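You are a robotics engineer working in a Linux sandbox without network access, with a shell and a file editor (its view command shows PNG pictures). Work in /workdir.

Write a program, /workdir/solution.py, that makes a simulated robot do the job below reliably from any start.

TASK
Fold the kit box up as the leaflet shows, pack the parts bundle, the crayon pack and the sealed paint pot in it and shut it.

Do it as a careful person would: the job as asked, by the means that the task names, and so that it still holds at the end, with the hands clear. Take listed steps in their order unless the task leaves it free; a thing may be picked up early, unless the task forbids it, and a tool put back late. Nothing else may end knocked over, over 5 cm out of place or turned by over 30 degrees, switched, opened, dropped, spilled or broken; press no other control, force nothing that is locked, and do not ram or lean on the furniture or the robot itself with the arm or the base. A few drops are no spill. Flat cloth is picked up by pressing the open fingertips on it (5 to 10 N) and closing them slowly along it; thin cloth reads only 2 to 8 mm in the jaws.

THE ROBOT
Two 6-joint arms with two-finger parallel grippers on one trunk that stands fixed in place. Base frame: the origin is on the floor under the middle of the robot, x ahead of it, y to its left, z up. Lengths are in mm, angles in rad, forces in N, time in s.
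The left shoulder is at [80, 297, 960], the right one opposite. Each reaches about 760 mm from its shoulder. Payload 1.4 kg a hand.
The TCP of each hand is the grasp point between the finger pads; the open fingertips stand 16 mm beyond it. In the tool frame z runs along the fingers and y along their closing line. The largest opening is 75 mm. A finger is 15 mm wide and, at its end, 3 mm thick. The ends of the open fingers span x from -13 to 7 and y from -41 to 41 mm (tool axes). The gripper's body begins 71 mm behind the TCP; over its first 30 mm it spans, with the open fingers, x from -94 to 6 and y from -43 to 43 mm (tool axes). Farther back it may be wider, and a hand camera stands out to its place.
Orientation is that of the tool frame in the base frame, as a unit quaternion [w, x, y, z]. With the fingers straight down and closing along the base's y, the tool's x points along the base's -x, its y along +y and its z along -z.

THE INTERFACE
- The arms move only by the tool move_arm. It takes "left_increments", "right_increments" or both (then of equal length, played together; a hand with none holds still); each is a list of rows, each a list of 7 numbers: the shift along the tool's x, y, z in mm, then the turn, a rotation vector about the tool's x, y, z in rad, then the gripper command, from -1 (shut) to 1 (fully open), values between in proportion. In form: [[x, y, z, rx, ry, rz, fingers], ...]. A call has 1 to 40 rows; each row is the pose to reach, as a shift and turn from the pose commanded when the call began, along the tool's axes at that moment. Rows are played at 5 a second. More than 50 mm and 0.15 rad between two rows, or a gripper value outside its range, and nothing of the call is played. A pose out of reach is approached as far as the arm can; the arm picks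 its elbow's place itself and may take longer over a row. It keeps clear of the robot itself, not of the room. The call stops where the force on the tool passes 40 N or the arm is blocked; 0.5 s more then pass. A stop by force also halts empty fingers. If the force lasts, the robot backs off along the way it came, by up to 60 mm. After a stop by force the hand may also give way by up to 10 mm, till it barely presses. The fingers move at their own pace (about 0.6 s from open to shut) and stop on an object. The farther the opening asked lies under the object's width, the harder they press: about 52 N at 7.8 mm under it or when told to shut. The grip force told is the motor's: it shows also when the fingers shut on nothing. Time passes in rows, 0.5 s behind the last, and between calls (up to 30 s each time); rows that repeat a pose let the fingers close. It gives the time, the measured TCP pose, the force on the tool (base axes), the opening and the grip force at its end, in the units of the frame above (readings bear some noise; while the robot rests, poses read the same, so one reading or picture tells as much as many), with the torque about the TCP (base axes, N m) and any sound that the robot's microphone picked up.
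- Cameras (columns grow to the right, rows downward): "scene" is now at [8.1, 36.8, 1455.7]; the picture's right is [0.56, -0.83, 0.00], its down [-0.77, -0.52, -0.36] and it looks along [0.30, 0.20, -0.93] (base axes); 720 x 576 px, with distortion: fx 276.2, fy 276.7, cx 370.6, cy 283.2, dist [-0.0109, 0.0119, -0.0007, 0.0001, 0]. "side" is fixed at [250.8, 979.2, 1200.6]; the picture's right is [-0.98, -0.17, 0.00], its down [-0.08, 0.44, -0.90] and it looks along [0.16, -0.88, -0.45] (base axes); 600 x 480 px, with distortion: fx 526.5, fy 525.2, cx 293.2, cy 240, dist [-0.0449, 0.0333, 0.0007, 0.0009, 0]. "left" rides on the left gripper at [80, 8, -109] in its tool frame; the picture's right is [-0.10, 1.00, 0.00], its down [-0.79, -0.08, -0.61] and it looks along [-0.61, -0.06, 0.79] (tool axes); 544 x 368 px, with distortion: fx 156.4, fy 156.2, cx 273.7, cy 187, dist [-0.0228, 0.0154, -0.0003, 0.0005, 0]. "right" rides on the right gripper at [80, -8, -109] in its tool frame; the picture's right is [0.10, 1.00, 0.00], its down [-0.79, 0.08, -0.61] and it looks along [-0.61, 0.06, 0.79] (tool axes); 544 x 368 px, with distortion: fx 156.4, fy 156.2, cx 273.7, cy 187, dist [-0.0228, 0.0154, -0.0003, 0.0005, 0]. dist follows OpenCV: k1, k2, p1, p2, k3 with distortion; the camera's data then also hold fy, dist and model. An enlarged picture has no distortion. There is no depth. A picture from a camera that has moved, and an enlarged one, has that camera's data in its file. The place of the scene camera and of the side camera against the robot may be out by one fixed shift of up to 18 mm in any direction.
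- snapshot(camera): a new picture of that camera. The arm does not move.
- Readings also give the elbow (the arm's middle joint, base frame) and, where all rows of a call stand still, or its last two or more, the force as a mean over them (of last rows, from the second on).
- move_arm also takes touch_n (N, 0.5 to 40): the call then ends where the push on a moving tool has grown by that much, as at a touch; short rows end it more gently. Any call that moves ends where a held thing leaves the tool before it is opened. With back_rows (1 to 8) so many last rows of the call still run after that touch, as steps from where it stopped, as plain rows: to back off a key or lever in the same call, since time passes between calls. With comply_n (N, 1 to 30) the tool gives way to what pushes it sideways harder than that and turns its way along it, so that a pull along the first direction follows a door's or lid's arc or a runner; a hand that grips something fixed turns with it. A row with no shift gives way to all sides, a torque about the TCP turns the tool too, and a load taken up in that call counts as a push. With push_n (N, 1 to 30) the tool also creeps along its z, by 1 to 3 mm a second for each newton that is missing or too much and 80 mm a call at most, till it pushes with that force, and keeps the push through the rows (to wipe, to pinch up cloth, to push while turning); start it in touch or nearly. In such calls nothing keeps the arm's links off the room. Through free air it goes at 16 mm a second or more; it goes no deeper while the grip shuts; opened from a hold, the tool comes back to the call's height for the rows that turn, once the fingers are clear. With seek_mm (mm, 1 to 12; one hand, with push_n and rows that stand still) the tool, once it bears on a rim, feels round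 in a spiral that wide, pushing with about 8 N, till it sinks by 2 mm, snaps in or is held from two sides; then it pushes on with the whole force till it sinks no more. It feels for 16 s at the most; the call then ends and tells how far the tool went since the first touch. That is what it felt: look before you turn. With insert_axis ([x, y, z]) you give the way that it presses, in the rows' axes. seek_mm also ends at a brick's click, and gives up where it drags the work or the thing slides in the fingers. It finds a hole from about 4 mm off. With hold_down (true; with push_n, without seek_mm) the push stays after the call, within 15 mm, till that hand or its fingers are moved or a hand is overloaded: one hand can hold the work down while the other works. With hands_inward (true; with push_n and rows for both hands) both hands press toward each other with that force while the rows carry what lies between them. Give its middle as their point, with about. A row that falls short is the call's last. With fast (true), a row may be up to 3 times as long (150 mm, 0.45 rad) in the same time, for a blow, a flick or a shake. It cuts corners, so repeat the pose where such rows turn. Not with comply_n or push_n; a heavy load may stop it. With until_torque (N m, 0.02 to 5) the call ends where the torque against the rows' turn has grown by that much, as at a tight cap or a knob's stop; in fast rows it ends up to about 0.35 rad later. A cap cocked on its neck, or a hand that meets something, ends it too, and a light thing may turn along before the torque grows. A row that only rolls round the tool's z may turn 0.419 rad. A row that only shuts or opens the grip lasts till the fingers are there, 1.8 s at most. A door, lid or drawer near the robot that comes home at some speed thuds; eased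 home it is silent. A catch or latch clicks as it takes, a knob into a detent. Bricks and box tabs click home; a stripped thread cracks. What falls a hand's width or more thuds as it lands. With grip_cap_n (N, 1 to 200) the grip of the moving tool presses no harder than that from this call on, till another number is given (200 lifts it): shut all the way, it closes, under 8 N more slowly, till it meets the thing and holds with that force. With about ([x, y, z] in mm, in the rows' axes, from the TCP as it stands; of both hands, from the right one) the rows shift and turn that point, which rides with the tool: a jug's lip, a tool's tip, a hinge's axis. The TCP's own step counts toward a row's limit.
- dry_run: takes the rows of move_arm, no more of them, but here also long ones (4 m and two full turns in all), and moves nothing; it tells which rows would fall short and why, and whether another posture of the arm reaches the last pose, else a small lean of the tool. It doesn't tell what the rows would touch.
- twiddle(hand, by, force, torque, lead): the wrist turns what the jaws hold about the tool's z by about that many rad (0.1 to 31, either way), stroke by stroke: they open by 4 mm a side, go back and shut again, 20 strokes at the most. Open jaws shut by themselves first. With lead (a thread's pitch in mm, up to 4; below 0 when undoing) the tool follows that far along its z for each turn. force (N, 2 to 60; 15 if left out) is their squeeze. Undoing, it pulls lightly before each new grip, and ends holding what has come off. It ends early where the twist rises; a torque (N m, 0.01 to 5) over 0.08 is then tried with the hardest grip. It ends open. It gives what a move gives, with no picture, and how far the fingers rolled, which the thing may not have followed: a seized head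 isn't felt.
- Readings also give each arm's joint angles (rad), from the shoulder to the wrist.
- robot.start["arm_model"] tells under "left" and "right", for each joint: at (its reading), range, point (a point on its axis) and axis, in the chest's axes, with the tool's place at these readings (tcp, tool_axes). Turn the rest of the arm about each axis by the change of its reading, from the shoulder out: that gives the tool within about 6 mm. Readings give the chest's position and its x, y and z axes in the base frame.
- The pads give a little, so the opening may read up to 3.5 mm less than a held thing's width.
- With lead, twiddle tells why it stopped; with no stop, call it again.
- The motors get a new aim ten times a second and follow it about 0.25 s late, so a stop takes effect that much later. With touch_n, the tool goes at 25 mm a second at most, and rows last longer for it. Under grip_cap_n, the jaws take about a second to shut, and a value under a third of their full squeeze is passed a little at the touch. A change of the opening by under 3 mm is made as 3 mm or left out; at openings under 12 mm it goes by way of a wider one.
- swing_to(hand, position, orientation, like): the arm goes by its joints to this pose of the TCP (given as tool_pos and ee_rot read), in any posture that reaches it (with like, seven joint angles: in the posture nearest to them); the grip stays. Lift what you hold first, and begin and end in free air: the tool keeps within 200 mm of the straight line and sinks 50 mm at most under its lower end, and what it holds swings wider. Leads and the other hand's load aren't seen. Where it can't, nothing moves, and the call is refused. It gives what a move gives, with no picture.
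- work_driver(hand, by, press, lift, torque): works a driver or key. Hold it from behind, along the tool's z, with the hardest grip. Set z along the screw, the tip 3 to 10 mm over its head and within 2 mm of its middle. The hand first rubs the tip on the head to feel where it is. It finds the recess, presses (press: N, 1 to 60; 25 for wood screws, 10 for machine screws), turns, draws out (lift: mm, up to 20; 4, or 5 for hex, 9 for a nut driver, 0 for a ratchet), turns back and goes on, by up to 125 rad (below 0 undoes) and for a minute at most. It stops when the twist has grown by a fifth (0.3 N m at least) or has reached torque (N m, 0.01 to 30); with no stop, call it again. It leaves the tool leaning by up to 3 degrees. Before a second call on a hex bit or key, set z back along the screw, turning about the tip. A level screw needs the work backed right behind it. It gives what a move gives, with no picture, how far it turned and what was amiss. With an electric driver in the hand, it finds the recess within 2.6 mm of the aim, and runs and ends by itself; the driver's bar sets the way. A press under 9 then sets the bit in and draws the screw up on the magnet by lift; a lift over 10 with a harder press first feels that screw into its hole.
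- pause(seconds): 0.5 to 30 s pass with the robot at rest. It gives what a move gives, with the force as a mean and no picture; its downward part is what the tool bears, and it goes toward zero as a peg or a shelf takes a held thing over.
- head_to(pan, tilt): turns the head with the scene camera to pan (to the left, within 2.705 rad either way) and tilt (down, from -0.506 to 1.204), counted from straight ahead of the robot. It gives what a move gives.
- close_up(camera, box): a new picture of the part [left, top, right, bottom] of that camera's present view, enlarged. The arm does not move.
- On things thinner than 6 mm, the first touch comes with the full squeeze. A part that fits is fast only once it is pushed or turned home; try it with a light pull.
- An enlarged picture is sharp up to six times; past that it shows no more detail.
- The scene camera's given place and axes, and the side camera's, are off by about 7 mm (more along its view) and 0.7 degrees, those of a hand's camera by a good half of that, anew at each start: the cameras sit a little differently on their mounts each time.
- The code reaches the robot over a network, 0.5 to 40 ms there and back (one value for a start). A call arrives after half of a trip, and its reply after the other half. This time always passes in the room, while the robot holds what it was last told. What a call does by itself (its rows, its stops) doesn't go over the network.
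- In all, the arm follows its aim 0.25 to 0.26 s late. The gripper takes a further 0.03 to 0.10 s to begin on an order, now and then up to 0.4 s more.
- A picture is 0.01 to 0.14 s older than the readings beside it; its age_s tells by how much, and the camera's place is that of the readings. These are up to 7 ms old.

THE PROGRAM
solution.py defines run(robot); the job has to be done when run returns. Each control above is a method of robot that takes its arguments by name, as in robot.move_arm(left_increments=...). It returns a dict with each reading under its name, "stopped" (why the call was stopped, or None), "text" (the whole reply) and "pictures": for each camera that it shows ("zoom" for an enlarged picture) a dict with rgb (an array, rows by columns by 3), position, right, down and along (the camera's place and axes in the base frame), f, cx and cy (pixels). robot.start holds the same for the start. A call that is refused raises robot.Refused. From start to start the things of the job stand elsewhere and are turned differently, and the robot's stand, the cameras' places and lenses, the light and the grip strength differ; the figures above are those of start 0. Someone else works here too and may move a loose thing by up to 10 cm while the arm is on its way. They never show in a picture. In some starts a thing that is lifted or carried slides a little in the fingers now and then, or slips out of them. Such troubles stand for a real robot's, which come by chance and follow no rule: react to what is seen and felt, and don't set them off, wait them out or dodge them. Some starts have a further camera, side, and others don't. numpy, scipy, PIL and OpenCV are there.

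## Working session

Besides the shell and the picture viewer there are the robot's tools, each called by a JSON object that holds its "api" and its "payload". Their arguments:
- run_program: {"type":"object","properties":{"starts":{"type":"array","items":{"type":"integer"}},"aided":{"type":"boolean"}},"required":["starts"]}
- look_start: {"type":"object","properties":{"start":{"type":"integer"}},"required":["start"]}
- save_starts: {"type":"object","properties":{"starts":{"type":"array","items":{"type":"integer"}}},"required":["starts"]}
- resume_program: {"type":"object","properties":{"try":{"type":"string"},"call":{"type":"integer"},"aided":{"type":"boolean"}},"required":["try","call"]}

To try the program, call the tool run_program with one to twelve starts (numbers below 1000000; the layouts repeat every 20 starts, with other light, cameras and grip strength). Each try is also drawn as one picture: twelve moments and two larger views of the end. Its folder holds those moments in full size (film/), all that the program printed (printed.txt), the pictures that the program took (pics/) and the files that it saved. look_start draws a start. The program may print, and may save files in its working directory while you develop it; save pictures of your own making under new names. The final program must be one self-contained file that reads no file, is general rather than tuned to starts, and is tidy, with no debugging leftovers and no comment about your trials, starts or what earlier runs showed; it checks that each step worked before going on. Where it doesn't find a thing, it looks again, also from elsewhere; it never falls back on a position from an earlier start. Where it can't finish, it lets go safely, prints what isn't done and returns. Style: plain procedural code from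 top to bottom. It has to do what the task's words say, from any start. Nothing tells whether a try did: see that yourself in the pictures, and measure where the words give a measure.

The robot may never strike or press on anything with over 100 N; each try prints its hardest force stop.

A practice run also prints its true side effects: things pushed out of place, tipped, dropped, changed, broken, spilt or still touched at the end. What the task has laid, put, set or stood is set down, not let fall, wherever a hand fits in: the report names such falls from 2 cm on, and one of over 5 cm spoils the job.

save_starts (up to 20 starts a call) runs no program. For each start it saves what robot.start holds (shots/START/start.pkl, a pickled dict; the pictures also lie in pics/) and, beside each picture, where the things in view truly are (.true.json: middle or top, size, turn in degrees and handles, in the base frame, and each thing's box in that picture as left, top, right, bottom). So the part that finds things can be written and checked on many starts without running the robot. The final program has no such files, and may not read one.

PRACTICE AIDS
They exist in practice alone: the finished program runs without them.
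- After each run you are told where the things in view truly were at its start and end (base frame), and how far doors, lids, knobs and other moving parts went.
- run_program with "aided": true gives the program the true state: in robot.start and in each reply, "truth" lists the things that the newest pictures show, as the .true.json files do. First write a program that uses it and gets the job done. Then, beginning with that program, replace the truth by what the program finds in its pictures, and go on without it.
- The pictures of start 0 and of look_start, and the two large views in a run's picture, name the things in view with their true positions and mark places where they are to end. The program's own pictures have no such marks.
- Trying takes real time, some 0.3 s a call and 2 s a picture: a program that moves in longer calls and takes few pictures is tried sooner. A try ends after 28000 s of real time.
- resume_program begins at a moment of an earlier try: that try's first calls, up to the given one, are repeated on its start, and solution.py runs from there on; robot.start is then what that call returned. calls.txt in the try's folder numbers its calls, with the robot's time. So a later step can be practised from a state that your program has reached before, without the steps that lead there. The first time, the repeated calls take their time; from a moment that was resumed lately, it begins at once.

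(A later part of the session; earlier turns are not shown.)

```bash
cd /workdir; sed -n 1,330p job.py
```

```text
from dev import *

# Places (x, y, heading) to which the box may be carried.
PLACES = np.stack(np.meshgrid(np.arange(320, 490, 10), np.arange(0, 270, 10), np.arange(20, 56, 4)), axis=-1).reshape(-1, 3)
NOSE, CORNER = (6, 3.3, 16), (6, 0, 16)
CREASE_PUSH = (0, 0, -25)
OVERBEND = {"left": 150, "right": 153}


def best(hand, options):
    """The first of these options that leaves the arm enough room, else the one that leaves most."""
    return list(options)[np.minimum(margins(hand, options, place()[None])[:, 0], 0.15).argmax()]


def best_place(stages, grips, angles, lid=()):
    """Where the box leaves most room for these stages, keeps clear of all else with its hinges at these angles and has these
    corners of the lid before the robot's shelf, and the grip that takes it there. None where it is better left."""
    places = np.vstack([place(), PLACES])
    RB, tB = frames(places)
    spots = lambda points: tB[:, None] + np.array(points) @ RB.swapaxes(1, 2)
    room = np.min([margins(*stage, places).max(axis=0) for stage in stages], axis=0)
    for corner in lid:
        room = np.minimum(room, (spots([(*corner, 0)])[:, 0, 0] - SHELF[0]) / 100)
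    outline = np.concatenate([(points + np.roll(points, 1, axis=0) * k) / (1 + k) for points in corners(angles) for k in (0, 1)])
    clear = (lookup("clear", spots(outline)) + 0.6 * outline[:, 2]).min(axis=1) - 4
    borne = lookup("table", spots([(u, v, 0) for u in (-94, 94) for v in (-81, 118)])).min(axis=1) + 25
    held = margins(*grips, places)
    held = np.minimum(held, held[:, :1])
    score = np.min([room, held.max(axis=0) + 0.08, clear / 100, borne / 100, np.full(len(room), 0.25)], axis=0)
    k = (score - np.linalg.norm((places - places[0]) * [1, 1, 3], axis=1) / 4000).argmax()
    print("  place", places[0].round(), "%.2f ->" % room[0], places[k].round(), (100 * np.array([room[k], held.max(axis=0)[k], clear[k] / 100, borne[k] / 100])).round())  #dev
    if room[0] < 0.1 and score[k] > room[0] + 0.04:
        return places[k], grips[1][list(grips[1])[held[:, k].argmax()]][0]


def carry(hand, target):
    """Slide the box, which this hand holds, to another place."""
    leg = aimed(hand, pace=14, wait=2)
    S["box"] = tuple(part[0] for part in frames(target[None]))
    follow(hand, leg)
    settle(hand, 2); say(hand, "carried")


def pinch(hand, leg, thick=CARD):
    """From before it, take the card between the fingertips."""
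    follow(hand, backed(leg, 6, opening=44, pace=15), dict(leg, opening=26, pace=5), dict(leg, opening=0, wait=3), grip_cap_n=200); say(hand, "pinch")
    if not thick - 2 < width(hand) < thick + 3:
        raise Stuck("the fingers did not get hold of the card")


def let_go(hand, opening=34, back=45):
    leg = aimed(hand, opening=opening)
    follow(hand, dict(leg, wait=2), backed(leg, back)); say(hand, "off")


def take_wall(hand, leg, thick=CARD, back=42):
    approach(hand, backed(leg, back, opening=44), 62)
    pinch(hand, leg, thick)


def facing(lean, aside):
    """The right hand's axes at the front wall: closing across it, leaning out by `lean` and to the left by `aside`."""
    return rot(np.radians(lean) * X) @ axes(180, aside, 180)


def at_front(*poses):
    """The right hand's options for these poses (u, v, z, lean) at the front wall."""
    return "right", {aside: [step(p, facing(lean, aside), 0, (6, 0, 16)) for *p, lean in poses] for aside in range(10, 41, 6)}


def front_grips():
    return at_front((-10, -79, 22, 0), (-10, -79, 62, 0))


def hold_front(grip=None):
    """The right hand holds the box by its front wall."""
    if not S["holds"]:
        take_wall("right", grip or front_grips()[1][best(*front_grips())][0], 8.4)
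        S["holds"] = True


def free_front():
    if S["holds"]:
        let_go("right")
        S["holds"] = False


def arrange(*stages):
    """Where these stages would leave the arms too little room, carry the box by a wall to a better place."""
    lid_up = S["angle"].get("back wall", 0) > 20
    sides = [(u, lean) for u, which in zip((-94, 94), HANDS) for lean in (0, 15, 30) if S["angle"].get(which + " side", 0) > 60]
    grips = front_grips() if lid_up else ("left", {(u, lean): [step([u, 0, z], axes(90, lean, 90)) for z in (20, 60)] for u, lean in sides})
    found = sides and best_place(stages, grips, S["angle"], [(-119, 240)] if lid_up else [])
    if found and lid_up:
        free_front()
        hold_front(found[1])
        carry("right", found[0])
    elif found:
        take_wall("left", found[1])
        carry("left", found[0])
        let_go("left")


def inner_tip(side, width):
    return (0, side * (width / 2 + 1.6), 16)


def outer_pad(side, width):
    return (0, -side * width / 2, 16)


def raised(leg, by, **more):
    return dict(leg, p=leg["p"] + by * Z, push=np.zeros(3), **more)


def pin(leg):
    """Set one of the left fingertips down on the card, then press."""
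    follow("left", raised(leg, 5, pace=12))
    settle("left")
    follow("left", raised(leg, -2, pace=3), dict(leg, pace=4)); say("left", "pin", leg["point"])


def side_hinge(which):
    """The middle of a side's hinge, and the heading from there into the box."""
    return (np.array([-94, 0, CARD]), 0) if which == "left" else (np.array([94, 0, CARD]), 180)


def by_rim(hinge, inward, side, angle, radius=19, push=0, **more):
    """The left hand's leg that holds a side at this angle, with the fingertips that far from its hinge."""
    along = np.sin(np.radians(angle)) * Z - np.cos(np.radians(angle)) * heading(inward)
    return step(hinge - CARD / 2 * Z + radius * along, axes(inward + 90 * side, max(angle - 90, -4), inward), 0,
                push=(0, 0, -push), **more)


def side_stage(which):
    hinge, inward = side_hinge(which)
    return "left", {side: [step(hinge - 44 * heading(inward), axes(inward + 90 * side, -6, inward), 44, outer_pad(side, 44), CREASE_PUSH)]
                    + [by_rim(hinge, inward, side, *pose) for pose in ((76, 58), (90,), (120,), (OVERBEND[which],))] for side in (1, -1)}


def crease(hinge, inward, side, hard=False):
    """With one fingertip on the card beside a side's hinge, the other lifts the edge beyond it. Tells whether it held.
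    A hard crease is slow and short, and only leaves the edge a little off the table."""
    inside, push, firm, grip, leans = (8, 33, 1.35, 21, ((8, 12), (14, 0.6))) if hard else (5, 25, 1.13, 19, ((24, 12), (36, 12)))
    spot, span = hinge + inside * heading(inward), SIDE + inside - 3.2
    R = lambda lean: axes(inward + 90 * side, lean, inward)
    tip = lambda w=None: inner_tip(side, width("left") if w is None else w)
    press = lambda lean, opening, w=None, **more: step(spot, R(lean), opening, tip(w), -push * Z, firm=firm, **more)
    flat = -np.degrees(2.25 / span)
    pin(press(flat, span + 7, span + 7))
    follow("left", *[press(flat, span + k, span + max(k, 0)) for k in (3.7, 0.4, -3)], press(flat, 30, span, wait=2),
           grip_cap_n=grip); say("left", "squeezed", tip())
    for lean, pace in leans:
        follow("left", press(lean, 30, pace=pace)); say("left", f"crease {lean}", tip())
    held = width("left") > 31.3
    follow("left", step(spot, None, None, tip(), pace=10), step(spot + 16 * Z, None, None, tip(), pace=8)); say("left", "up", tip())
    return held


def scoop(hinge, inward, side):
    """Take a slightly raised side by its rim, and fold it up."""
    n, foot, R = heading(inward), hinge * [1, 1, 0], axes(inward + 90 * side, -6, inward)
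    under = lambda out, z, w, **more: step(foot - (SIDE + out) * n + z * Z, R, w, outer_pad(side, w), **more)
    rim = lambda angle, **more: by_rim(hinge, inward, side, angle, 25, **more)
    follow("left", under(3, 22, 44, pace=20), under(3, 6, 44, pace=10))
    settle("left")
    follow("left", under(1, 0, 44, pace=3, wait=1))
    follow("left", under(-4, 1, 26, pace=4, wait=2), under(-9, 7, 14, pace=4, wait=2), grip_cap_n=200)
    follow("left", step(foot - 10 * n + 18 * Z, R, 0, pace=7), rim(85, pace=7, wait=1)); say("left", "scooped")
    follow("left", rim(105), rim(120, wait=4)); say("left", "over")
    follow("left", rim(100), rim(76))
    let_go("left", 44, 33)


def overbend(hinge, inward, side, most):
    """Take a standing side by its face and lay it far over, so that it springs back to upright."""
    rim = lambda angle, **more: by_rim(hinge, inward, side, angle, **more)
    pinch("left", rim(70))
    follow("left", rim(100), rim(120, push=2), rim(132, push=4, pace=15), rim(most, push=6, pace=15, wait=25)); say("left", "bent")
    follow("left", rim(130), rim(110), rim(86))
    let_go("left", 40)


def fold_side(which, later):
    arrange(side_stage(which), *later)
    name, (hinge, inward), side = which + " side", side_hinge(which), best(*side_stage(which))
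    angle = approach("left", step(hinge + 55 * Z, axes(inward + 90 * side), 46, inner_tip(side, 46)), 75, name, guesses=(8, 50))
    if angle < 27:
        if S["failures"] in (2, 4, 5, 6):
            crease(hinge, inward, side, hard=True)
            move("left", hinge + 18 * Z, axes(inward + 90 * side), 50, inner_tip(side, 50), wait=2)
        if not crease(hinge, inward, side):
            raise Stuck(f"the {name} did not come off the table")
    for _ in range(3):
        if angle < 55:
            scoop(hinge, inward, side)
            S["angle"][name] = 60
            angle = look("left", name, guesses=(15, 45))
        if angle < 27:
            break
    if angle < 55:
        raise Stuck(f"the {name} did not come up")
    overbend(hinge, inward, side, OVERBEND[which])
    S["angle"][name] = 85
    if look("left", name, guesses=(20, 55)) < 76:
        raise Stuck(f"the {name} does not stay up")


EAR_PATHS = {  # From the wall's corner, inward and outward: the pinned tip, the lean, and the other tip's way and tilt.
    "front": ((55, 12), 5, ((-21, 12, 0), (-14, 20, 0), (-7, 28, 0), (1, 33, 0), (9, 35, 0), (15, 35, 0), (21, 33, 0), (26, 29, 0),
                            (28, 24, 0), (27, 15, 0), (23, 6, 0), (19.5, -3, 0), (17, -11, 0), (16.5, -17, 0))),
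    "back": ((55, -3), 7, ((-16, 22, 20), (-7, 30, 26), (2, 35, 30), (10, 36, 30), (17, 34, 30), (24, 30, 30), (29, 23, 30),
                           (31, 14, 27), (29, 4, 20), (26, -6, 10), (22, -15, 3), (18, -22, 0), (15.5, -25, 0)))}


def ear_legs(which, end):
    flip = np.array([1 if which == "left" else -1, 1 if end == "back" else -1])
    pivot, lean, path = EAR_PATHS[end]
    spot, legs = np.array([*(flip * (np.array([-94, 78.1]) + pivot)), CARD]), []
    for x, y, tilt in path:
        d = flip * np.subtract(pivot, (x, y))
        way, w = np.degrees(np.arctan2(d[1], d[0])), np.hypot(*d) / np.cos(np.radians(lean)) - 1.6
        legs.append(step(spot, axes(way + 90 * flip[0], lean, way) @ rot(-np.radians(tilt) * Y), w,
                         np.add(inner_tip(flip[0], w), [min(tilt, 6), 0, 0]), (0, 0, -16), pace=15))
    return legs


def ear_stage(which, end):
    legs = ear_legs(which, end)
    return "left", {0: legs[::3] + [raised(legs[0], 50), raised(legs[7], 50)]}


def fold_ear(which, end, later):
    """One fingertip holds the card down while the other goes round the ear's hinge."""
    arrange(ear_stage(which, end), *later)
    name, legs = f"{which} {end} ear", ear_legs(which, end)
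    approach("left", raised(legs[0], 50), 75)
    pin(legs[0])
    follow("left", *legs[1:], grip_cap_n=200); say("left", "swept", legs[-1]["point"])
    follow("left", dict(legs[-1], wait=25), *[dict(leg, pace=25) for leg in legs[11:6:-1]], raised(legs[7], 0), raised(legs[7], 50)); say("left", "off")
    S["angle"][name] = 84 if end == "front" else 92
    if look("left", name, guesses=(25,)) < (55 if end == "front" else 80):
        raise Stuck(f"the {name} does not stay in")


def tipped(tilt, push=(0, 0, 0), pace=25.0, out=18):
    """The left hand's leg that tips the box, held by its right side, about the lid's hinge."""
    R, pivot, lean = rot(-np.radians(tilt) * X), np.array([0, 121.0, 0]), rot(np.radians(out) * Y)
    return step(pivot + R @ ([94, 54, 1] + lean @ (10 * Z) - pivot), R @ lean @ axes(90, 22, 90), 0, push=push, pace=pace)


def front_stages():
    return (("left", {0: [backed(tipped(0), 58), tipped(0), tipped(32), tipped(0, out=0)]}),
            at_front((-25, -150, 190, 10), (-25, -126, 110, 10), (-25, -94, 55, 5)))


def guide(hand, legs, extra=0, within=3.5, tries=2, shift=lambda: 0, ways=(1, 2)):
    """Follow the legs against a load, pushing harder along these axes where the hand falls short. Gives that extra push."""
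    ways = np.eye(3)[list(ways)]
    for leg in legs:
        for _ in range(tries):
            follow(hand, dict(leg, p=leg["p"] + shift(), push=leg["push"] + extra))
            miss, arms = ways @ (leg["p"] + shift() - where(hand, leg["point"])), levers(hand, S["goal"][hand], leg["point"]) @ ways.T
            extra = np.clip(extra + 0.8 * np.linalg.solve(arms.T / STIFF @ arms, miss / 1000) @ ways, -9, 9); say(hand, f"guide {miss.round()} {extra.round()}", leg["point"])
            if np.linalg.norm(miss) < within:
                break
    return extra


def raise_front(aside):
    """The left hand tips the box and lowers it again past the right hand's fingers."""
    beside = lambda v, z, lean, **more: step([-25, v, z], facing(lean, aside), 0, NOSE, **more)
    follow("left", *[tipped(t) for t in (8, 16, 24, 32)]); say("left", "tipped")
    travel("right", beside(-150, 190, 10), 190)
    follow("right", beside(-140, 108, 10), beside(-126, 108, 10)); say("right", "beside", NOSE)
    pic((0, -40, 60), 150)
    path = np.array([(32, -126, 108, 10), (24, -120, 104, 10), (16, -115, 92, 10), (8, -106, 76, 8), (0, -94, 55, 5)])
    for rows in np.linspace(path[:-1], path[1:], 4, axis=1)[:, 1:]:
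        legs = {"left": [tipped(t, (0, -2, 0), pace=99) for t in rows[:, 0]],
                "right": [beside(*row, push=(0, 2, 2), pace=99) for row in rows[:, 1:]]}
        send({hand: motor_rows(hand, path_goals(hand, legs[hand])) for hand in HANDS}); say("right", "lower", NOSE)
    follow("left", tipped(0, (0, -2, -8)))
    follow("left", tipped(0, (0, -4, -12), out=-1)); say("left", "upright")
    pic((0, -40, 40), 130)


def upright(slant, lean=0, push=0):
    """The left hand's leg that holds the left side, leaning in by that much."""
    R = rot(np.radians(lean) * Y)
    return step([-94, 54, 1] + R @ (10 * Z), R @ axes(90, slant, 90), 0, push=(0, -push / 3, -push))


def roll_stages():
    return (("left", {slant: [upright(slant), backed(upright(slant), 58)] for slant in (22, 17, 12)}),
            at_front((15, -176, 30, 24), (15, -100, 62, 24), (15, -70, 18, 20)), at_front((15, -76, 9, -12), (15, -79, 3, 0)))


def roll_over():
    """The right hand's inner finger pushes the wall up and rolls its top over and down, the other follows outside the wall.
    The left hand holds the left side upright, for where a side leans out, its ear stands in the way."""
    slant, aside = best(*roll_stages()[0]), best(*roll_stages()[1])
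    leg = lambda v, z, inward=0, down=0, w=33, lean=24, pace=7, **more: step(
        [15, v, z], facing(lean, aside), w, (6, w / 2 + 3.3, 16), (0, inward, -down), pace=pace, **more)
    tip = lambda: where("right", (6, width("right") / 2 + 3.3, 16))
    rolled = lambda: np.degrees(np.arctan2(tip()[1] + 82.5, tip()[2] - 39))
    follow("right", leg(-88, 62, 3, w=0, wait=10, pace=12), leg(-125, 50, w=0, pace=15), leg(-158, 36, pace=15))
    let_go("left", 40, 58)
    take_wall("left", upright(slant, -8), back=58)
    follow("left", upright(slant, 0, 6), upright(slant, 1, 12)); say("left", "upright")
    follow("right", leg(-135, 38, pace=12), leg(-120, 48, 1), leg(-103, 58, 2), leg(-84, 62, 3.5, wait=4)); say("right", f"wall up {tip()}")
    pic((0, -80, 40), 110)
    if abs(tip()[1] + 82) < 12:
        shift_box(np.eye(3), (tip() + 82 * Y) * Y)
    force = 7
    for _ in range(12):
        before = rolled()
        a = np.radians(min(before + 22, 100))
        follow("right", leg(29 * np.sin(a) - 82.5, 29 * np.cos(a) + 39, force * np.cos(a - 0.2), force * np.sin(a - 0.2), wait=1)); say("right", f"roll {force} {tip()} {rolled():.0f}")
        if rolled() > 95:
            break
        force = min(14, force + 1.5 * (rolled() < before + 12))
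    else:
        raise Stuck("the wall's top does not fold over the ears")
    pic((0, -80, 40), 110)
    follow("right", leg(-52, 28, 2, 9, wait=12)); say("right", f"held {tip()}")
    let_go("left", 40, 58)
    park("left")


def astride(z, w, lean=0, force=0, v=0, u=15, **more):
```

```bash
cd /workdir; sed -n 330,640p job.py
```

```text
def astride(z, w, lean=0, force=0, v=0, u=15, **more):
    """The right hand's leg with a finger on each side of the front wall, pressing down with that force."""
    aside = best(*at_front((u, -79, 52, 0), (u, -79, 3, 0)))
    return step([u, v - 79, z], facing(lean, aside), w, CORNER, (0, 0, -force), **more)


def drive_tabs():
    """The closing jaws take the inner wall round and drive its edge across the base. Rocking the shut hand shears the
    double wall: outward lifts the tabs over the base, inward takes them down into their slots."""
    for wide, force in ((33, 7), (27, 9), (27, 12), (30, 14)):
        follow("right", *[astride(16, w, w - 27, force, w / 2 - 2, pace=6, wait=1) for w in range(wide, 18, -4)], grip_cap_n=200); tell("round")
        if where("right", CORNER)[2] < 22:
            break
    for w in (16, 12, 8, 0):
        follow("right", astride(15, w, -12, 3, w / 4, pace=6, wait=1)); tell(f"w{w}")
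    for out in (4, 8, 0, 12, 4):
        if not S["clicks"]:
            z = where("right", CORNER)[2]
            if width("right") < 11.5:
                follow("right", astride(z, 14, -12, wait=1), astride(z, 14, out, pace=10)); tell("regrip")
            follow("right", astride(z, 0, out, pace=10, wait=3)); tell("out")
            for lean in (-5, -14, -23):
                if not S["clicks"]:
                    follow("right", astride(z + 4, 0, lean, 11, pace=8, wait=2)); tell(f"in {lean}")
    if not S["clicks"]:
        raise Stuck("the front wall's tabs did not click")


def seat_tabs():
    """A pinch tells where the wall is; then the shut fingers press on the inner edge of its top."""
    on_top = lambda z, force=0, v=3.5, **more: astride(z, 0, 0, force, v, -30, **more)
    follow("right", dict(aimed("right"), opening=24, wait=2), astride(24, 24, pace=12))
    anchor("right")
    follow("right", astride(24, 0, wait=4)); tell("found")
    shift_box(np.eye(3), (where("right", CORNER) + 79 * Y) * Y)
    follow("right", astride(24, 30, wait=2), astride(54, 30), on_top(52, wait=2))
    settle("right")
    follow("right", on_top(38, pace=3)); tell("on top")
    for force, v in ((9, 3.5), (18, 3.5), (0, 3.5), (0, 5.5), (9, 5.5), (19, 5.5)):
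        if where("right", CORNER)[2] > 27:
            follow("right", on_top(39 if force else 44, force, v, pace=5, wait=2)); tell(f"press {force}")
    follow("right", on_top(39, 0, 5.5, pace=8), on_top(60)); tell("off")


def fold_front():
    arrange(*front_stages(), *roll_stages())
    take_wall("left", tipped(0), back=58)
    raise_front(best(*front_stages()[1]))
    S["angle"].update({"front wall": 50, "right side": 87})
    keep("raised")
    roll_over()
    keep("rolled")
    drive_tabs()
    seat_tabs()
    park("right")
    S["angle"].update({"front wall": 89, "wall top": 87, "inner wall": 92, "left front ear": 90, "right front ear": 90,
                       "left side": 89, "right side": 89})


def by_wall(grip, tilt, push=0, turn=None, **more):
    """The left hand's leg that tips the tray, held by its right side, about the back wall's hinge."""
    (v, lean), (R, t) = grip, tray_pose(tilt)
    return step(R @ [94, v, 14] + t, axes(90, lean + (tilt if turn is None else turn), 90), 0, push=(0, 0, -push), **more)


def back_stage():
    return "left", {grip: [backed(by_wall(grip, 0), 42)] + [by_wall(grip, tilt) for tilt in (0, 45, 70, 93)]
                    for grip in ((-20, -10), (0, -10), (20, 0), (-20, -20), (0, -20), (20, -15), (40, -5), (40, -20))}


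def raise_back():
    """The tray is stood on its back wall, which creases that hinge, and set down where the lid has room to rise."""
    arrange(back_stage())
    grip = best(*back_stage())
    take_wall("left", by_wall(grip, 0))
    follow("left", *[by_wall(grip, tilt, push, pace=18) for tilt, push in ((15, 3), (30, 4), (45, 5), (60, 7), (78, 9), (93, 9))]); say("left", "tipped")
    follow("left", by_wall(grip, 93, 9, wait=25), by_wall(grip, 70, 3), by_wall(grip, 46)); say("left", "back")
    S["angle"].update({"back wall": 42, "lid": 8})
    down = [by_wall(grip, tilt, 2, turn=28 - grip[1], pace=12) for tilt in (34, 20, 8, 0)]
    found = best_place(push_stages(CREASING), ("left", {0: [by_wall(grip, 46), down[-1], backed(down[-1], 45)]}),
                       {**S["angle"], "back wall": 0, "lid": 0}, [(-132, 260), (-85, 308)])
    if found:
        carry("left", found[0])
    follow("left", *down, grip_cap_n=6); say("left", "down")
    let_go("left", 40)
    if survey("back wall", "lid", guesses=(5,)) < 22:
        raise Stuck("the back wall does not stay up")


def survey(*free, guesses=()):
    """The left hand looks at the box and its raised lid."""
    travel("left", step([-30, 50, 225], axes(180, 10, 180), 50), 225)
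    return look("left", *free, guesses=guesses)


def opened():
    """The angle at which back wall and lid together stand."""
    return S["angle"]["back wall"] + S["angle"]["lid"]


def on_lid(total, radius):
    """A point of the lid's outside, when back wall and lid together stand at that angle."""
    wall = min(total - 10, 90)
    R, t = panel_pose("lid", {"back wall": wall, "lid": total - wall})
    return R @ [0, 118.5 + radius, 0] + t


# How far out the lid's top edge is, and the fingertip's way from upright on: the angle, its distance from the hinge, the lean.
CREASING = (183, ((112, 140, 0), (124, 105, 8), (136, 90, 16), (147, 90, 22)))
SHUTTING = (154.6, ((112, 110, 0), (120, 80, 8), (128, 60, 15), (140, 58, 20), (150, 58, 24), (158, 58, 26)))
LID_CREASED = {"back wall": 47, "lid": 26}


def push_legs(way):
    """The left hand pushes the lid over: by its top edge till it is past upright, then by a fingertip on its face."""
    (top, path), R = way, lambda lean: axes(180, lean, 90)
    legs = [step(on_lid(total, top), R(-8), 75, (0, -43.4, -4), pace=14) for total in np.linspace(opened(), 102, 5)]
    return ([dict(legs[0], p=legs[0]["p"] + 28 * Y)] + legs
            + [step(on_lid(total, radius), R(lean), 75, (0, -40.8, 16), (0, -1, -1), pace=10) for total, radius, lean in path])


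def push_stages(way):
    return ("left", {0: push_legs(way)[::2]}), at_front((0, -100, 45, 25), (0, -87, 22, 25), (0, -62, 46, 9))


def push_lid(way):
    """With the right hand's shut fingers before the front wall, so that the box can't slide, push the lid over."""
    arrange(*push_stages(way))
    free_front()
    R = facing(25, best(*push_stages(way)[1]))
    travel("right", step([0, -100, 45], R, 0, NOSE), 62)
    follow("right", step([0, -92, 22], R, 0, NOSE, pace=10), step([0, -84, 22], R, 0, NOSE, pace=5)); say("right", "stop", NOSE)
    legs = push_legs(way)
    travel("left", legs[0], way[0] + 50); say("left", "behind", legs[0]["point"])
    follow("left", *legs[1:]); say("left", f"pushed {legs[-1]['p']}", legs[-1]["point"])
    pic((0, 0, 70), 130)
    return legs


def crease_lid():
    legs = push_lid(CREASING)
    follow("left", dict(legs[-1], wait=20), *[dict(leg, pace=22) for leg in legs[-2:1:-1]]); say("left", "back")
    S["angle"].update(LID_CREASED)
    survey("lid", "back wall", guesses=(8, 45))
    if opened() < 55:
        raise Stuck("the lid does not stay up")


def on_panel(name, grip, angles, **more):
    """The leg that brings the fingertips to a grip (place and axes on the flat blank), with the hinges at these angles."""
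    R, t = panel_pose(name, {**S["angle"], **angles})
    return step(R @ grip[0] + t, R @ grip[1], 0, **more)


def wing_leg(which, slant, angle, lid=()):
    out = 1 if which == "right" else -1
    grip = [out * 114, 246, CARD / 2], rot(-out * np.radians(slant) * Z) @ np.column_stack([-out * X, -out * Z, -Y])
    return on_panel(which + " wing", grip, {which + " wing": angle, **dict(lid)})


def wing_stage(which, lid=()):
    return "left", {slant: [wing_leg(which, slant, angle, lid) for angle in (0, 55, 110, 166)]
                    + [backed(wing_leg(which, slant, angle, lid), 45) for angle in (0, 94)] for slant in (12, 6, 18, 0)}


def fold_wing(which):
    """The wing is pinched from the lid's top and rolled far over, so that it springs back to square."""
    name = which + " wing"
    arrange(wing_stage(which))
    hold_front()
    angle = survey(name, "lid", "back wall", guesses=(5, 50, 85) if S["failures"] else ())
    start, slant = angle if angle > 25 else 0, best(*wing_stage(which))
    travel("left", backed(wing_leg(which, slant, start), 45, opening=50), 225)
    pinch("left", wing_leg(which, slant, start))
    pic((0, 100, 110), 130)
    follow("left", *[wing_leg(which, slant, angle) for angle in np.linspace(start, 166, 9)]); say("left", "rolled")
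    follow("left", dict(wing_leg(which, slant, 166), wait=25))
    held = width("left") > 0.8
    follow("left", *[wing_leg(which, slant, angle) for angle in (145, 128, 110, 94)])
    let_go("left", 22, 50)
    S["angle"][name] = 90
    if not held:
        raise Stuck(f"the {name} slipped out of the fingers")


def flap_legs(slant, u):
    """The flap is folded while the lid is laid back, for the hand can't lean far enough forward."""
    grip = [u, 286, CARD / 2], rot(np.radians(slant) * Z) @ np.column_stack([-X, -Z, -Y])
    return [on_panel("flap", grip, {"flap": angle, "back wall": S["angle"]["back wall"] - part * (opened() - 30)})
            for angle, part in ((0, 0), (30, 0.3), (60, 0.6), (90, 0.9), (115, 1), (90, 0.9), (66, 0.6), (62, 0.35))]


def flap_stage():
    return "left", {way: legs[:5] + [backed(legs[0], 42), backed(legs[-1], 42)]
                    for way in ((0, 0), (15, 20), (30, 40), (45, 45)) for legs in [flap_legs(*way)]}


def fold_flap():
    arrange(flap_stage())
    hold_front()
    survey("lid", "back wall", "left wing", "right wing")
    way = best(*flap_stage())
    legs = flap_legs(*way)
    travel("left", backed(legs[0], 42, opening=50), 225)
    pinch("left", legs[0])
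    follow("left", *legs[1:4], dict(legs[4], wait=10)); say("left", f"most {way}")
    pic((0, 100, 110), 130)
    follow("left", *legs[5:])
    let_go("left", 30, 42)
    S["angle"].update({"flap": 60, "back wall": S["angle"]["back wall"] - 0.35 * (opened() - 30)})
    if survey("flap", "lid", "back wall", "left wing", "right wing", guesses=(10,)) < 35:
        raise Stuck("the flap does not stay folded")


def over_hinge(total, push, **more):
    """The left hand's leg that has one fingertip on the lid and the other behind the back wall."""
    spot, lean = on_lid(total, 58), np.interp(total, [158, 180], [28, 24])
    w = (84 - spot[1]) / np.cos(np.radians(lean)) - 3.3
    return step(spot, axes(180, lean, 90), w, (0, -w / 2 - 3.3, 16), push, **more)


def shut():
    """The left hand brings the lid down, and a finger of the right hand tucks the flap in behind the front wall."""
    survey("lid", "back wall")
    push_lid(SHUTTING)
    keep("ajar")
    aside = best(*push_stages(SHUTTING)[1])
    front, rear = lambda: where("left", (0, -width("left") / 2 - 3.3, 16)), lambda: where("left", (0, width("left") / 2, 16))
    shift = lambda: (rear() - [0, 82.85, 0]) * Y
    leg = lambda v, z, push=0, lean=9: step([0, v, z], facing(lean, aside), 0, NOSE, (0, push, 0), pace=6)
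    lower = guide("left", [over_hinge(158, (0, -1, -2), pace=5)], 0, 4, 3)
    follow("right", dict(leg(-104, 30, 0, 20), pace=25), leg(-104, 60))
    extra = guide("right", [leg(-86, 58, 1), leg(-74, 50, 3)], 0, 3, 1, shift)
    for v in (-64, -60, -56):
        extra = guide("right", [leg(v, 47, 6)], extra, 3.5, 2, shift)
        pic((0, -30, 50), 110)
        guide("left", [over_hinge(176, (0, -4, -11), pace=3, wait=3)], lower, 3, 2)
        pic((0, -30, 50), 110)
        if front()[2] < 46:
            break
        guide("left", [over_hinge(160, (0, -1, -2), pace=3)], lower, 4, 2)
    follow("right", dict(leg(-100, 50), pace=25))
    guide("left", [over_hinge(182, (0, -2, -14), pace=3, wait=10)], lower, 3, 2)
    follow("left", dict(over_hinge(181, (0, 0, -4)), opening=75, point=np.array([0, -40.8, 16]), wait=2))
    move("left", where("left") + [0, 60, 90], pace=15); say("left", "off")
    park("right")
    S["angle"].update({"back wall": 88, "lid": 93, "flap": 85})
    survey("lid", "back wall", guesses=(45, 65))
    if opened() < 168:
        raise Stuck("the lid does not stay shut")


def back_off():
    """Both hands let go of what they touch and draw back."""
    S["holds"] = False
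    for hand in HANDS:
        anchor(hand)
        leg = aimed(hand)
        if leg["p"][2] < 230 and np.abs(S["goal"][hand][1:] - DRAWN_IN).max() > 0.15:
            swing(hand, S["goal"][hand], S["goal"][hand], opening=max(width(hand), 30))
            swing(hand, eased(hand, backed(leg, 45), backed(leg, 45)["p"][2]))


def attempt(job, *details, tries=4):
    """Do one step. Where its check fails, find the box anew and try again."""
    S["firmness"] = 1.0
    for S["failures"] in range(tries):
        try:
            if S["failures"]:
                back_off()
                find_again()
            return job(*details)
        except (Stuck, S["robot"].Refused) as trouble:
            print("FAIL", job.__name__, details[:2] if job != fold_side else details[0], str(trouble)[:90]); keep("fail")  #dev
            if S["failures"] == tries - 1 or S.get("once"):
                raise
            S["firmness"] *= 0.9 if re.search("force|blocked", str(trouble)) else 1


def fold_tray():
    later = [ear_stage("left", "front"), ear_stage("right", "front"), *front_stages(), *roll_stages()]
    attempt(fold_side, "right", [], tries=8)
    attempt(fold_side, "left", later, tries=8)
    keep("sides")
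    attempt(fold_ear, "left", "front", later[1:])
    attempt(fold_ear, "right", "front", later[2:])
    keep("ears")
    attempt(fold_front)
    keep("front")


def fold_back():
    attempt(fold_ear, "left", "back", [ear_stage("right", "back"), back_stage()])
    attempt(fold_ear, "right", "back", [back_stage()])
    keep("backears")
    attempt(raise_back)
    keep("up")


def fold_lid():
    attempt(crease_lid)
    keep("creased")
    attempt(fold_wing, "right")
    attempt(fold_wing, "left")
    keep("wings")
    attempt(fold_flap)
    keep("flap")
```

```bash
cd /workdir; cat pack.py; cat dev.py; cat build.py; cat go.py; cat show.sh f.sh
```

```text
from job import *

# The goods: length, width and height, and the place in the box.
GOODS = {"parts bundle": ((84, 50, 16), (30, 32)), "crayon pack": ((74, 40, 17), (32, -33)), "paint pot": ((38, 38, 24), (-42, 0))}
CORNER = (6, 0, 16)


def marks(name, yaw, flank):
    """Seen from above: where one of the goods is light, and where it is coloured. Its side shows as far as `flank`."""
    at = np.stack(np.meshgrid(*[np.arange(-64, 65)] * 2, indexing="ij"), axis=-1)
    block = lambda l, w, side=0: np.any([(np.abs((at - side * k * flank) @ rot(np.radians(yaw) * Z)[:2, :2]) < [l / 2, w / 2]).all(axis=-1)
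                                         for k in (0, 0.5, 1)], axis=0)
    disc = lambda radius, side=0: np.linalg.norm(at - side * flank, axis=-1) < radius
    if name == "paint pot":
        return (disc(19.5) | disc(19.5, 0.25)) & ~disc(14.5), disc(13)
    if name == "parts bundle":
        return block(38, 51, 0.3), block(76, 42) & ~block(44, 50)
    return block(75, 41, 1), block(70, 36)


def locate(cam, name, near, within):
    """The place (u, v) and heading of one of the goods in a picture, and how well it matches (up to 1)."""
    high, eye, floor = GOODS[name][0][2], cam["position"], 5
    seen = colours(cam, near, within + 64, floor + high, dimmest=-0.5)
    light = seen["white"] | seen["yellow"] & (name == "crayon pack")
    light = cv2.morphologyEx(np.float32(light), cv2.MORPH_CLOSE, np.ones((3, 3)))
    coloured = {"paint pot": seen["orange"] | seen["yellow"] | seen["card"], "parts bundle": seen["card"], "crayon pack": seen["yellow"]}
    share = lambda image, mask: cv2.matchTemplate(np.float32(image), np.float32(mask / mask.sum()), cv2.TM_CCORR)
    found = []
    for yaw in (0,) if name == "paint pot" else range(0, 180, 3):
        mark, rest = marks(name, yaw, (eye[:2] - near[:2]) * high / (eye[2] - floor))
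        around = (cv2.dilate(np.uint8(mark), np.ones((11, 11))) > 0) & ~mark
        match = share(light, mark) - share(light, around) - 0.5 * share(~coloured[name], rest)
        found.append((match.max(), *(near[:2] - within + np.unravel_index(match.argmax(), match.shape)), yaw))
    return np.array(max(found)[1:]), max(found)[0]


def find_goods():
    """With both arms parked, the head's camera finds the three goods, and the box if that has been moved."""
    for hand in HANDS:
        park(hand)
    found = {}
    for pan, spot in ((0.15, (540, 10)), (-0.3, (500, -200)), (0.5, (500, 200)), (0, (330, 0))):
        S["reply"] = S["robot"].head_to(pan=pan, tilt=1.05)
        near, cam = to_box(np.array([*spot, TABLE]), np.eye(3))[0], scene_picture()
        R, t, _, count = find_box(cam, S["angle"], doubt=(4, 0.008)); print("  scene box", t, count, np.degrees(rotvec(R)[2]))  #dev
        if count >= 40 and np.linalg.norm(t) + 100 * np.linalg.norm(rotvec(R)) > 20:
            shift_box(R, t)
            found = {}
            continue
        middle, size = project(cam, near), np.array(cam["rgb"].shape[1::-1])
        cam = scene_picture([int(k) for k in (*np.maximum(middle - size / 5.5, 0), *np.minimum(middle + size / 5.5, size))])
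        for name in GOODS:
            x, match = locate(cam, name, near, 310); told_good(name, x, match, cam)  #dev
            if match > 0.5 and name not in found:
                found[name] = x
        if len(found) == len(GOODS):
            return found
    raise Stuck("not all the goods are to be seen")


def extent(name, yaw):
    """Half of what one of the goods takes up along u and v."""
    half = np.array(GOODS[name][0][:2]) / 2
    return half if name == "paint pot" else np.abs(rot(np.radians(yaw) * Z)[:2, :2]) @ half


def spare(spots, half, others):
    """The least gap that a thing at each of these spots leaves to the box's walls and to the other goods."""
    gaps = [(np.abs(spots - x[:2]) - half - extent(name, x[2])).max(axis=-1) for name, x in others.items()]
    return np.min([([87, 74] - np.abs(spots - [0, 3]) - half).min(axis=-1), *gaps], axis=0)


def beside(name, p, camera, tilt, z, **more):
    """The leg that has the fingers on both sides of one of the goods at p, with their lowest corners at height z, or
    as much higher as keeps the camera off the table."""
    ahead = np.interp(tilt, (0, 40, 55), (14, -2, -5)) + (0 if name == "paint pot" else 10)
    return step([*p[:2], max(z, tilt - 39)] + ahead * heading(camera), axes(camera, tilt, camera), point=CORNER, **more)


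def room_for(hand, *legs):
    return min(pose_joints(hand, leg["p"], leg["R"], leg["point"])[1] for leg in legs)


def plan_grasp(name, x, slot, hands, room=0.06):
    """The hand, the camera's heading and the least tilt with which one of the goods can be taken and put in its slot."""
    for hand in hands:
        cameras = [toward_shoulder(hand, np.array([*x[:2], 0]))[0]] if name == "paint pot" else [x[2], x[2] + 180]
        for tilt in range(16, 58 if name == "paint pot" else 38, 3):
            for camera in cameras:
                legs = [beside(name, *way, tilt, z) for way in ((x, camera), (slot, 180)) for z in (0, 54)]
                u, v, z = legs[0]["p"] + legs[0]["R"] @ (HAND_BALLS[2, :3] - CORNER)
                if room_for(hand, *legs) > room and (z > 58 or abs(u) > 122 or v < -110):
                    return hand, camera, tilt


def aim_at(hand, name, x):
    """From above it, the hand's camera tells where one of the goods is."""
    cam = in_box_frame(hand, hand_picture(hand))
    x, match = locate(cam, name, x, 125); told_good(name, x, match, cam)  #dev
    if match < 0.42:
        raise Stuck(f"the {name} is not to be seen")
    return x


def on_top(name, x, z=0, **more):
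    """The right hand's leg that has its shut fingertips on the near end of a flat thing, leaning as little as will reach."""
    (length, _, high), middle = GOODS[name][0], np.array([*x[:2], 0])
    back = toward_shoulder("right", middle)[0]
    along = heading(x[2]) * np.sign(heading(x[2]) @ heading(back))
    legs = [step(middle + (length / 2 - 17) * along + (high + 5 + z) * Z, axes(back + 90, lean, back), 0, **more) for lean in range(10, 66, 4)]
    return next((leg for leg in legs if room_for("right", leg, raised(leg, 35 - z)) > 0.04), legs[-1])


def draw_near(name, x, slot):
    """What lies too far off to be gripped is drawn nearer with the fingertips on its top."""
    travel("right", on_top(name, x, 35))
    x = aim_at("right", name, x)
    leg = on_top(name, x, pace=8)
    back = heading(toward_shoulder("right", leg["p"])[0])
    far = next((far for far in range(20, 150, 10) if plan_grasp(name, x + far * back, slot, ["right"])), 150) + 15
    end = dict(leg, p=leg["p"] + far * back - 5 * Z, push=-4 * Z, wait=2)
    follow("right", raised(leg, 35, pace=20), raised(leg, 10, pace=12))
    settle("right", 2)
    follow("right", raised(leg, -5, pace=4), dict(leg, p=leg["p"] - 3 * Z, push=-5 * Z, wait=1)); say("right", "on top")
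    follow("right", end); say("right", "drawn")
    follow("right", raised(end, 0), raised(end, 40))


def put_in(name, x, packed):
    """Take one of the goods and set it down in the box, clear of those that are packed."""
    (_, wide, _), usual = GOODS[name]
    spots = np.stack(np.meshgrid(np.arange(-70, 71, 2), np.arange(-55, 56, 2)), axis=-1).reshape(-1, 2)
    slot = spots[(np.minimum(spare(spots, extent(name, 0) + [0, 6], packed), 4) - np.linalg.norm(spots - usual, axis=1) / 40).argmax()]
    plan = plan_grasp(name, x, slot, HANDS[::-1]); print("  plan", name, x, slot, plan)  #dev
    if not plan:
        return draw_near(name, x, slot)
    hand, camera, tilt = plan
    travel(hand, beside(name, x, camera, tilt, 60, opening=wide + 24))
    x = aim_at(hand, name, x)
    plan = plan_grasp(name, x, slot, [hand], 0.01)
    if not plan:
        raise Stuck(f"the {name} is out of reach")
    at = lambda z, **more: beside(name, x, *plan[1:], z, **more)
    over = lambda z, **more: beside(name, slot, 180, plan[2], z, **more)
    follow(hand, at(54), at(32, pace=12))
    settle(hand, 1.5)
    follow(hand, at(1, pace=6, wait=1)); say(hand, "down", CORNER)
    if where(hand, CORNER)[2] > at(7)["p"][2] + 8:
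        raise Stuck(f"the fingers did not get round the {name}")
    follow(hand, at(2, opening=0, wait=6), grip_cap_n=28); say(hand, "grip", CORNER)
    if abs(width(hand) - wide + 2) > 6:
        raise Stuck(f"the fingers did not get hold of the {name}")
    way_back = [pose_joints(hand, leg["p"], leg["R"], CORNER)[0] for leg in (at(54), at(20), at(2))]
    try:
        follow(hand, at(54, pace=12), over(54, pace=18)); say(hand, "over", CORNER)
        look(hand)
        follow(hand, over(54))
    except Stuck:
        swing(hand, *way_back)
        raise
    if width(hand) < wide - 10:
        raise Stuck(f"the {name} slipped out of the fingers")
    follow(hand, over(30, pace=10))
    settle(hand, 1.5)
    follow(hand, over(3, pace=6), over(3, push=-2 * Z, wait=2)); say(hand, "set", CORNER)
    follow(hand, over(3, opening=wide + 9, wait=3), over(54, pace=12)); say(hand, "off", CORNER)


def pack():
    """Till all the goods lie in the box, the nearest one that does not is put in."""
    slots = "right", {0: [beside(name, slot, 180, 34, z) for name, (_, slot) in GOODS.items() for z in (0, 54)]}
    for _ in range(12):
        arrange(slots, *push_stages(SHUTTING))
        free_front()
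        goods = find_goods()
        packed = {name: x for name, x in goods.items()
                  if spare(x[:2], extent(name, x[2]), {other: y for other, y in goods.items() if other != name}) > -4}
        if len(packed) == len(goods):
            return
        name = min(goods.keys() - packed.keys(), key=lambda name: toward_shoulder("right", goods[name] * [1, 1, 0])[1])
        keep(f"good{S['robot'].n}")
        try:
            put_in(name, goods[name], packed)
        except Stuck as trouble:
            print("FAIL", trouble)  #dev
            back_off()
    raise Stuck("not all the goods are in the box")


def run(robot):
    steps = [("folding the box", (fold_tray, fold_back, fold_lid)), ("packing the goods", (lambda: attempt(pack, tries=2),)),
             ("shutting the box", (lambda: attempt(shut),))]
    begin(robot)
    try:
        attempt(calibrate)
        keep("cal")
        while steps:
            for part in steps[0][1]:
                part()
            keep(steps[0][0].split()[0])
            steps.pop(0)
    except (Stuck, robot.Refused) as trouble:
        print(f"Not done: {', '.join(name for name, _ in steps)} ({trouble}).")
    for leave in [back_off] * bool(steps) + [lambda: park("left"), lambda: park("right")]:
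        try:
            leave()
        except (Stuck, robot.Refused) as trouble:
            print(f"A hand could not be drawn back all the way ({trouble}).")
import pickle,sys,glob,time
from see import *
np.set_printoptions(precision=1,suppress=True,linewidth=170)
def truth(r=None): return {t['name'].replace('kit box ',''):t for t in (r or S['reply']).get('truth',[])}
SH={'left side':'LS','right side':'RS','left front ear':'LFE','right front ear':'RFE','front wall':'FW','wall top':'WT','inner wall':'IW','left back ear':'LBE','right back ear':'RBE','back wall':'BW','lid':'LID','left lid wing':'LW','right lid wing':'RW','lid flap':'FL','flap':'FL','left wing':'LW','right wing':'RW'}
def angles():
    t=truth(); b=t.get('kit box')
    la=S.setdefault('la',{}); ch=[k for k in SH if k in t and abs(t[k]['now']-la.get(k,0))>1.5]
    la.update({k:t[k]['now'] for k in ch})
    s=' '.join(f"{SH[k]}={t[k]['now']:.0f}" for k in ch)
    if b:
        k=(b['centre'],b['yaw'],b['tilt'])
        if k!=S.get('lastb'): s+=" box %d,%d,%d %d t%s"%(*k[0],k[1],k[2])
        S['lastb']=k
    return s
class Count:
    def __init__(s,robot,n=0): s.robot=robot; s.n=n; s.start=robot.start; s.Refused=robot.Refused
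    def __getattr__(s,k):
        f=getattr(s.robot,k)
        def g(**kw):
            s.n+=1; r=f(**kw)
            if 'truth' in r: S.setdefault('tr',{}).update(truth(r))
            return r
        return g
def keep(name='state'):
    S['n']=S['robot'].n; print('KEEP',name,'call',S['n'],'t',S['reply']['clock'],summary())
    pickle.dump({k:v for k,v in S.items() if k not in('robot','told')},open(f"k{S['n']}.pkl",'wb'))
def summary():
    t=S.get('tr',{}); b=t.get('kit box')
    return ' '.join(f"{SH[k]}={t[k]['now']:.0f}" for k in SH if k in t and abs(t[k]['now'])>3)+(' box %d,%d %d'%(*b['centre'][:2],b['yaw']) if b else '')
def restore(robot,f):
    a,b=f.split('/'); b='k'+b if b.isdigit() else b; S.update(pickle.load(open(glob.glob(f'/workdir/runs/{a}*/{b}.pkl')[0],'rb'))); S['robot']=Count(robot,S['n']); S['told']=told_
def say(h,tag='',point=TIP):
    r=S['reply']; R=to_box(*chain(h,true_joints(h))[:2])[1]
    print(tag,h[0],where(h,point),'lean',np.degrees(np.arcsin(-R[:2,2])).round(0),'F',(S['box'][0].T@r[h+'_wrist_force']).round(0),'w%.1f'%r[h+'_width'],angles())
def pic(p=(0,0,20),half=110,cam='side'):
    if not S.get('pics') or cam not in S['cams']: return
    c=S['cams'][cam]; u,v=project(c,to_base(np.array(p,float),np.eye(3))[0]); H,W=c['rgb'].shape[:2]
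    hv=half*H/W; u=np.clip(u,half,W-half); v=np.clip(v,hv,H-hv)
    return S['robot'].close_up(camera=cam,box=[int(u-half),int(v-hv),int(u+half),int(v+hv)])['pictures']['zoom']
def begin(robot):
    wake(Count(robot)); S['cams']=robot.start['pictures']; S['told']=told_
def overlay(cam,fit,k=2):
    R,t,ang,_=fit; view=carried(cam,R.T,-R.T@t)
    im=cv2.resize(cam['rgb'][...,::-1].copy(),None,fx=k,fy=k)
    n,p,w=silhouette(view,ang)
    for q in project(view,folded(n,p,ang)): cv2.circle(im,tuple(((q+.5)*k*16-8).astype(int).tolist()),16,(0,255,0),-1,cv2.LINE_AA,4)
    return im
def told_(hand,picture,free,guesses,fits):
    true={k.replace('lid wing','wing').replace('lid flap','flap'):v['now'] for k,v in S.get('tr',{}).items() if 'now' in v}
    R,t,ang,n=max(fits,key=lambda f:f[3]); b=S.get('tr',{}).get('kit box'); RB,tB=S['box']
    pickle.dump(dict(cam=in_box_frame(hand,picture),prior=dict(S['angle']),free=free,guesses=guesses,true=true,fits=fits,box=S['box'],hand=hand,tb=b),open(f"look{S['robot'].n:03d}.pkl",'wb'))
    err=(RB.T@(tB+RB@t-[*b['centre'][:2],740]))[:2].round(0) if b else ''
    print(f"  look{S['robot'].n}",hand[0],[f[3] for f in fits],t[:2].round(0),'%.1f'%np.degrees(rotvec(R)[2]),'err',err,' '.join(f'{SH[k]}={ang[k]:.0f}/{true.get(k,np.nan):.0f}' for k in free))
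def told_good(name,x,match,cam):
    tr=S.get('tr',{}); t=tr.get(name.replace('paint','sealed paint')); b=tr.get('kit box'); s=''
    if t and b:
        p=rot(-np.radians(b['yaw'])*Z)@(np.array(t['centre'])-[*b['centre'][:2],740]); s='true %s %d'%(p.round(),(t['yaw']-b['yaw'])%180)
    pickle.dump(dict(cam=cam,name=name,x=x,s=s),open(f"good{S['robot'].n:03d}{name[:2]+name[3]}.pkl",'wb'))
    print(f"  good{S['robot'].n}",name,x.round(),'%.2f'%match,s)
def tell(t):
    T=truth(); a=[T[k]['now'] for k in ('front wall','wall top','inner wall') if k in T]; r=S['reply']; s=''
    if len(a)==3:
        c=np.radians(np.cumsum(a)); L=np.array([37.2,6.7,37.4]); s='v%.1f drop%.2f'%(-81.5-L@np.cos(c),2.23-(L@np.sin(c)-1.35*abs(np.cos(c[2]))))
    print('tab',t,'g%.0f w%.1f'%(r['right_grip_force'],r['right_width']),where('right',(6,0,16)),'Fz%.0f'%r['right_wrist_force'][2],a,s)
"build the self-contained solution.py (or another file name) from core/see/job/pack"
import re,sys,ast,builtins
head=open('head.txt').read()
out=[]
for f in ('core','see','job','pack'):
    L=[]
    for l in open(f+'.py').read().split('\n'):
        if re.match(r'from (core|see|dev|job) import',l): continue
        if l.endswith('#dev'):
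            m=re.match(r'(\s*\S.*?); (print|told_good)\(',l)
            if m and not l.strip().startswith(('print','told','if')): L.append(m.group(1))
            continue
        l=re.sub(r'; (say|tell)\(.*$','',l)
        if re.match(r'\s*(pic|keep)\(',l): continue
        l=l.replace(' or S.get("once")','').replace('begin(robot)','wake(robot)')
        L.append(l)
    out.append('\n'.join(L).strip('\n'))
src=head+'\n\n\n'.join(out)+'\n'
src=re.sub(r'except ([^\n]*) as trouble:\n((?:(?!trouble)[^\n]*\n){1,2}?)(?=\s{0,4}\S)',lambda m:m.group(0),src)
tree=ast.parse(src)
names={n.id for n in ast.walk(tree) if isinstance(n,ast.Name) and isinstance(n.ctx,ast.Load)}
bound={n.id for n in ast.walk(tree) if isinstance(n,ast.Name) and not isinstance(n.ctx,ast.Load)}|{n.name for n in ast.walk(tree) if isinstance(n,(ast.FunctionDef,ast.ClassDef,ast.ExceptHandler))}|{n.arg for n in ast.walk(tree) if isinstance(n,ast.arg)}|{(a.asname or a.name) for n in ast.walk(tree) if isinstance(n,(ast.Import,ast.ImportFrom)) for a in n.names}
print('undefined',names-bound-set(dir(builtins)),'unused',bound-names-{None,'_','run'},'lines',src.count('\n'),'longest',max(map(len,src.split('\n'))))
open(sys.argv[1] if len(sys.argv)>1 else 'solution.py','w').write(src)
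"go.py 'python statements' : write solution.py for an experiment"
import sys
body='\n        '.join(sys.argv[1:])
open('/workdir/solution.py','w').write(f'''import sys,traceback; sys.path.insert(0,'/workdir')
from pack import *
def run(robot):
    try:
        {body}
    except Stuck as e: print('END',e)
    except Exception: traceback.print_exc(file=sys.stdout)
    print('\\n'*1200+' '*1200)
''')
#!/bin/bash
# show.sh pattern [run] : lines of a run's starts (default newest run)
r=${2:-$(ls runs | tail -1 | cut -c1-3)}
for d in runs/${r}*; do echo "== $d"; grep -E "$1" $d/printed.txt | grep -v '^ *$' | sed 's/\. / /g; s/\.\]/]/g; s/\[ */[/g; s/  */ /g; s/,74[0-9] / /; s/ t0$//' | cut -c1-${W:-130}; done
#!/bin/bash
# f.sh run_start 'from regex' nlines
grep -A${3:-30} -m1 -E "$2" runs/$1/printed.txt | grep -v '^ *$' | sed 's/\. / /g; s/\.\]/]/g; s/\[ */[/g; s/  */ /g; s/ t0$//' | cut -c1-${W:-140}
```

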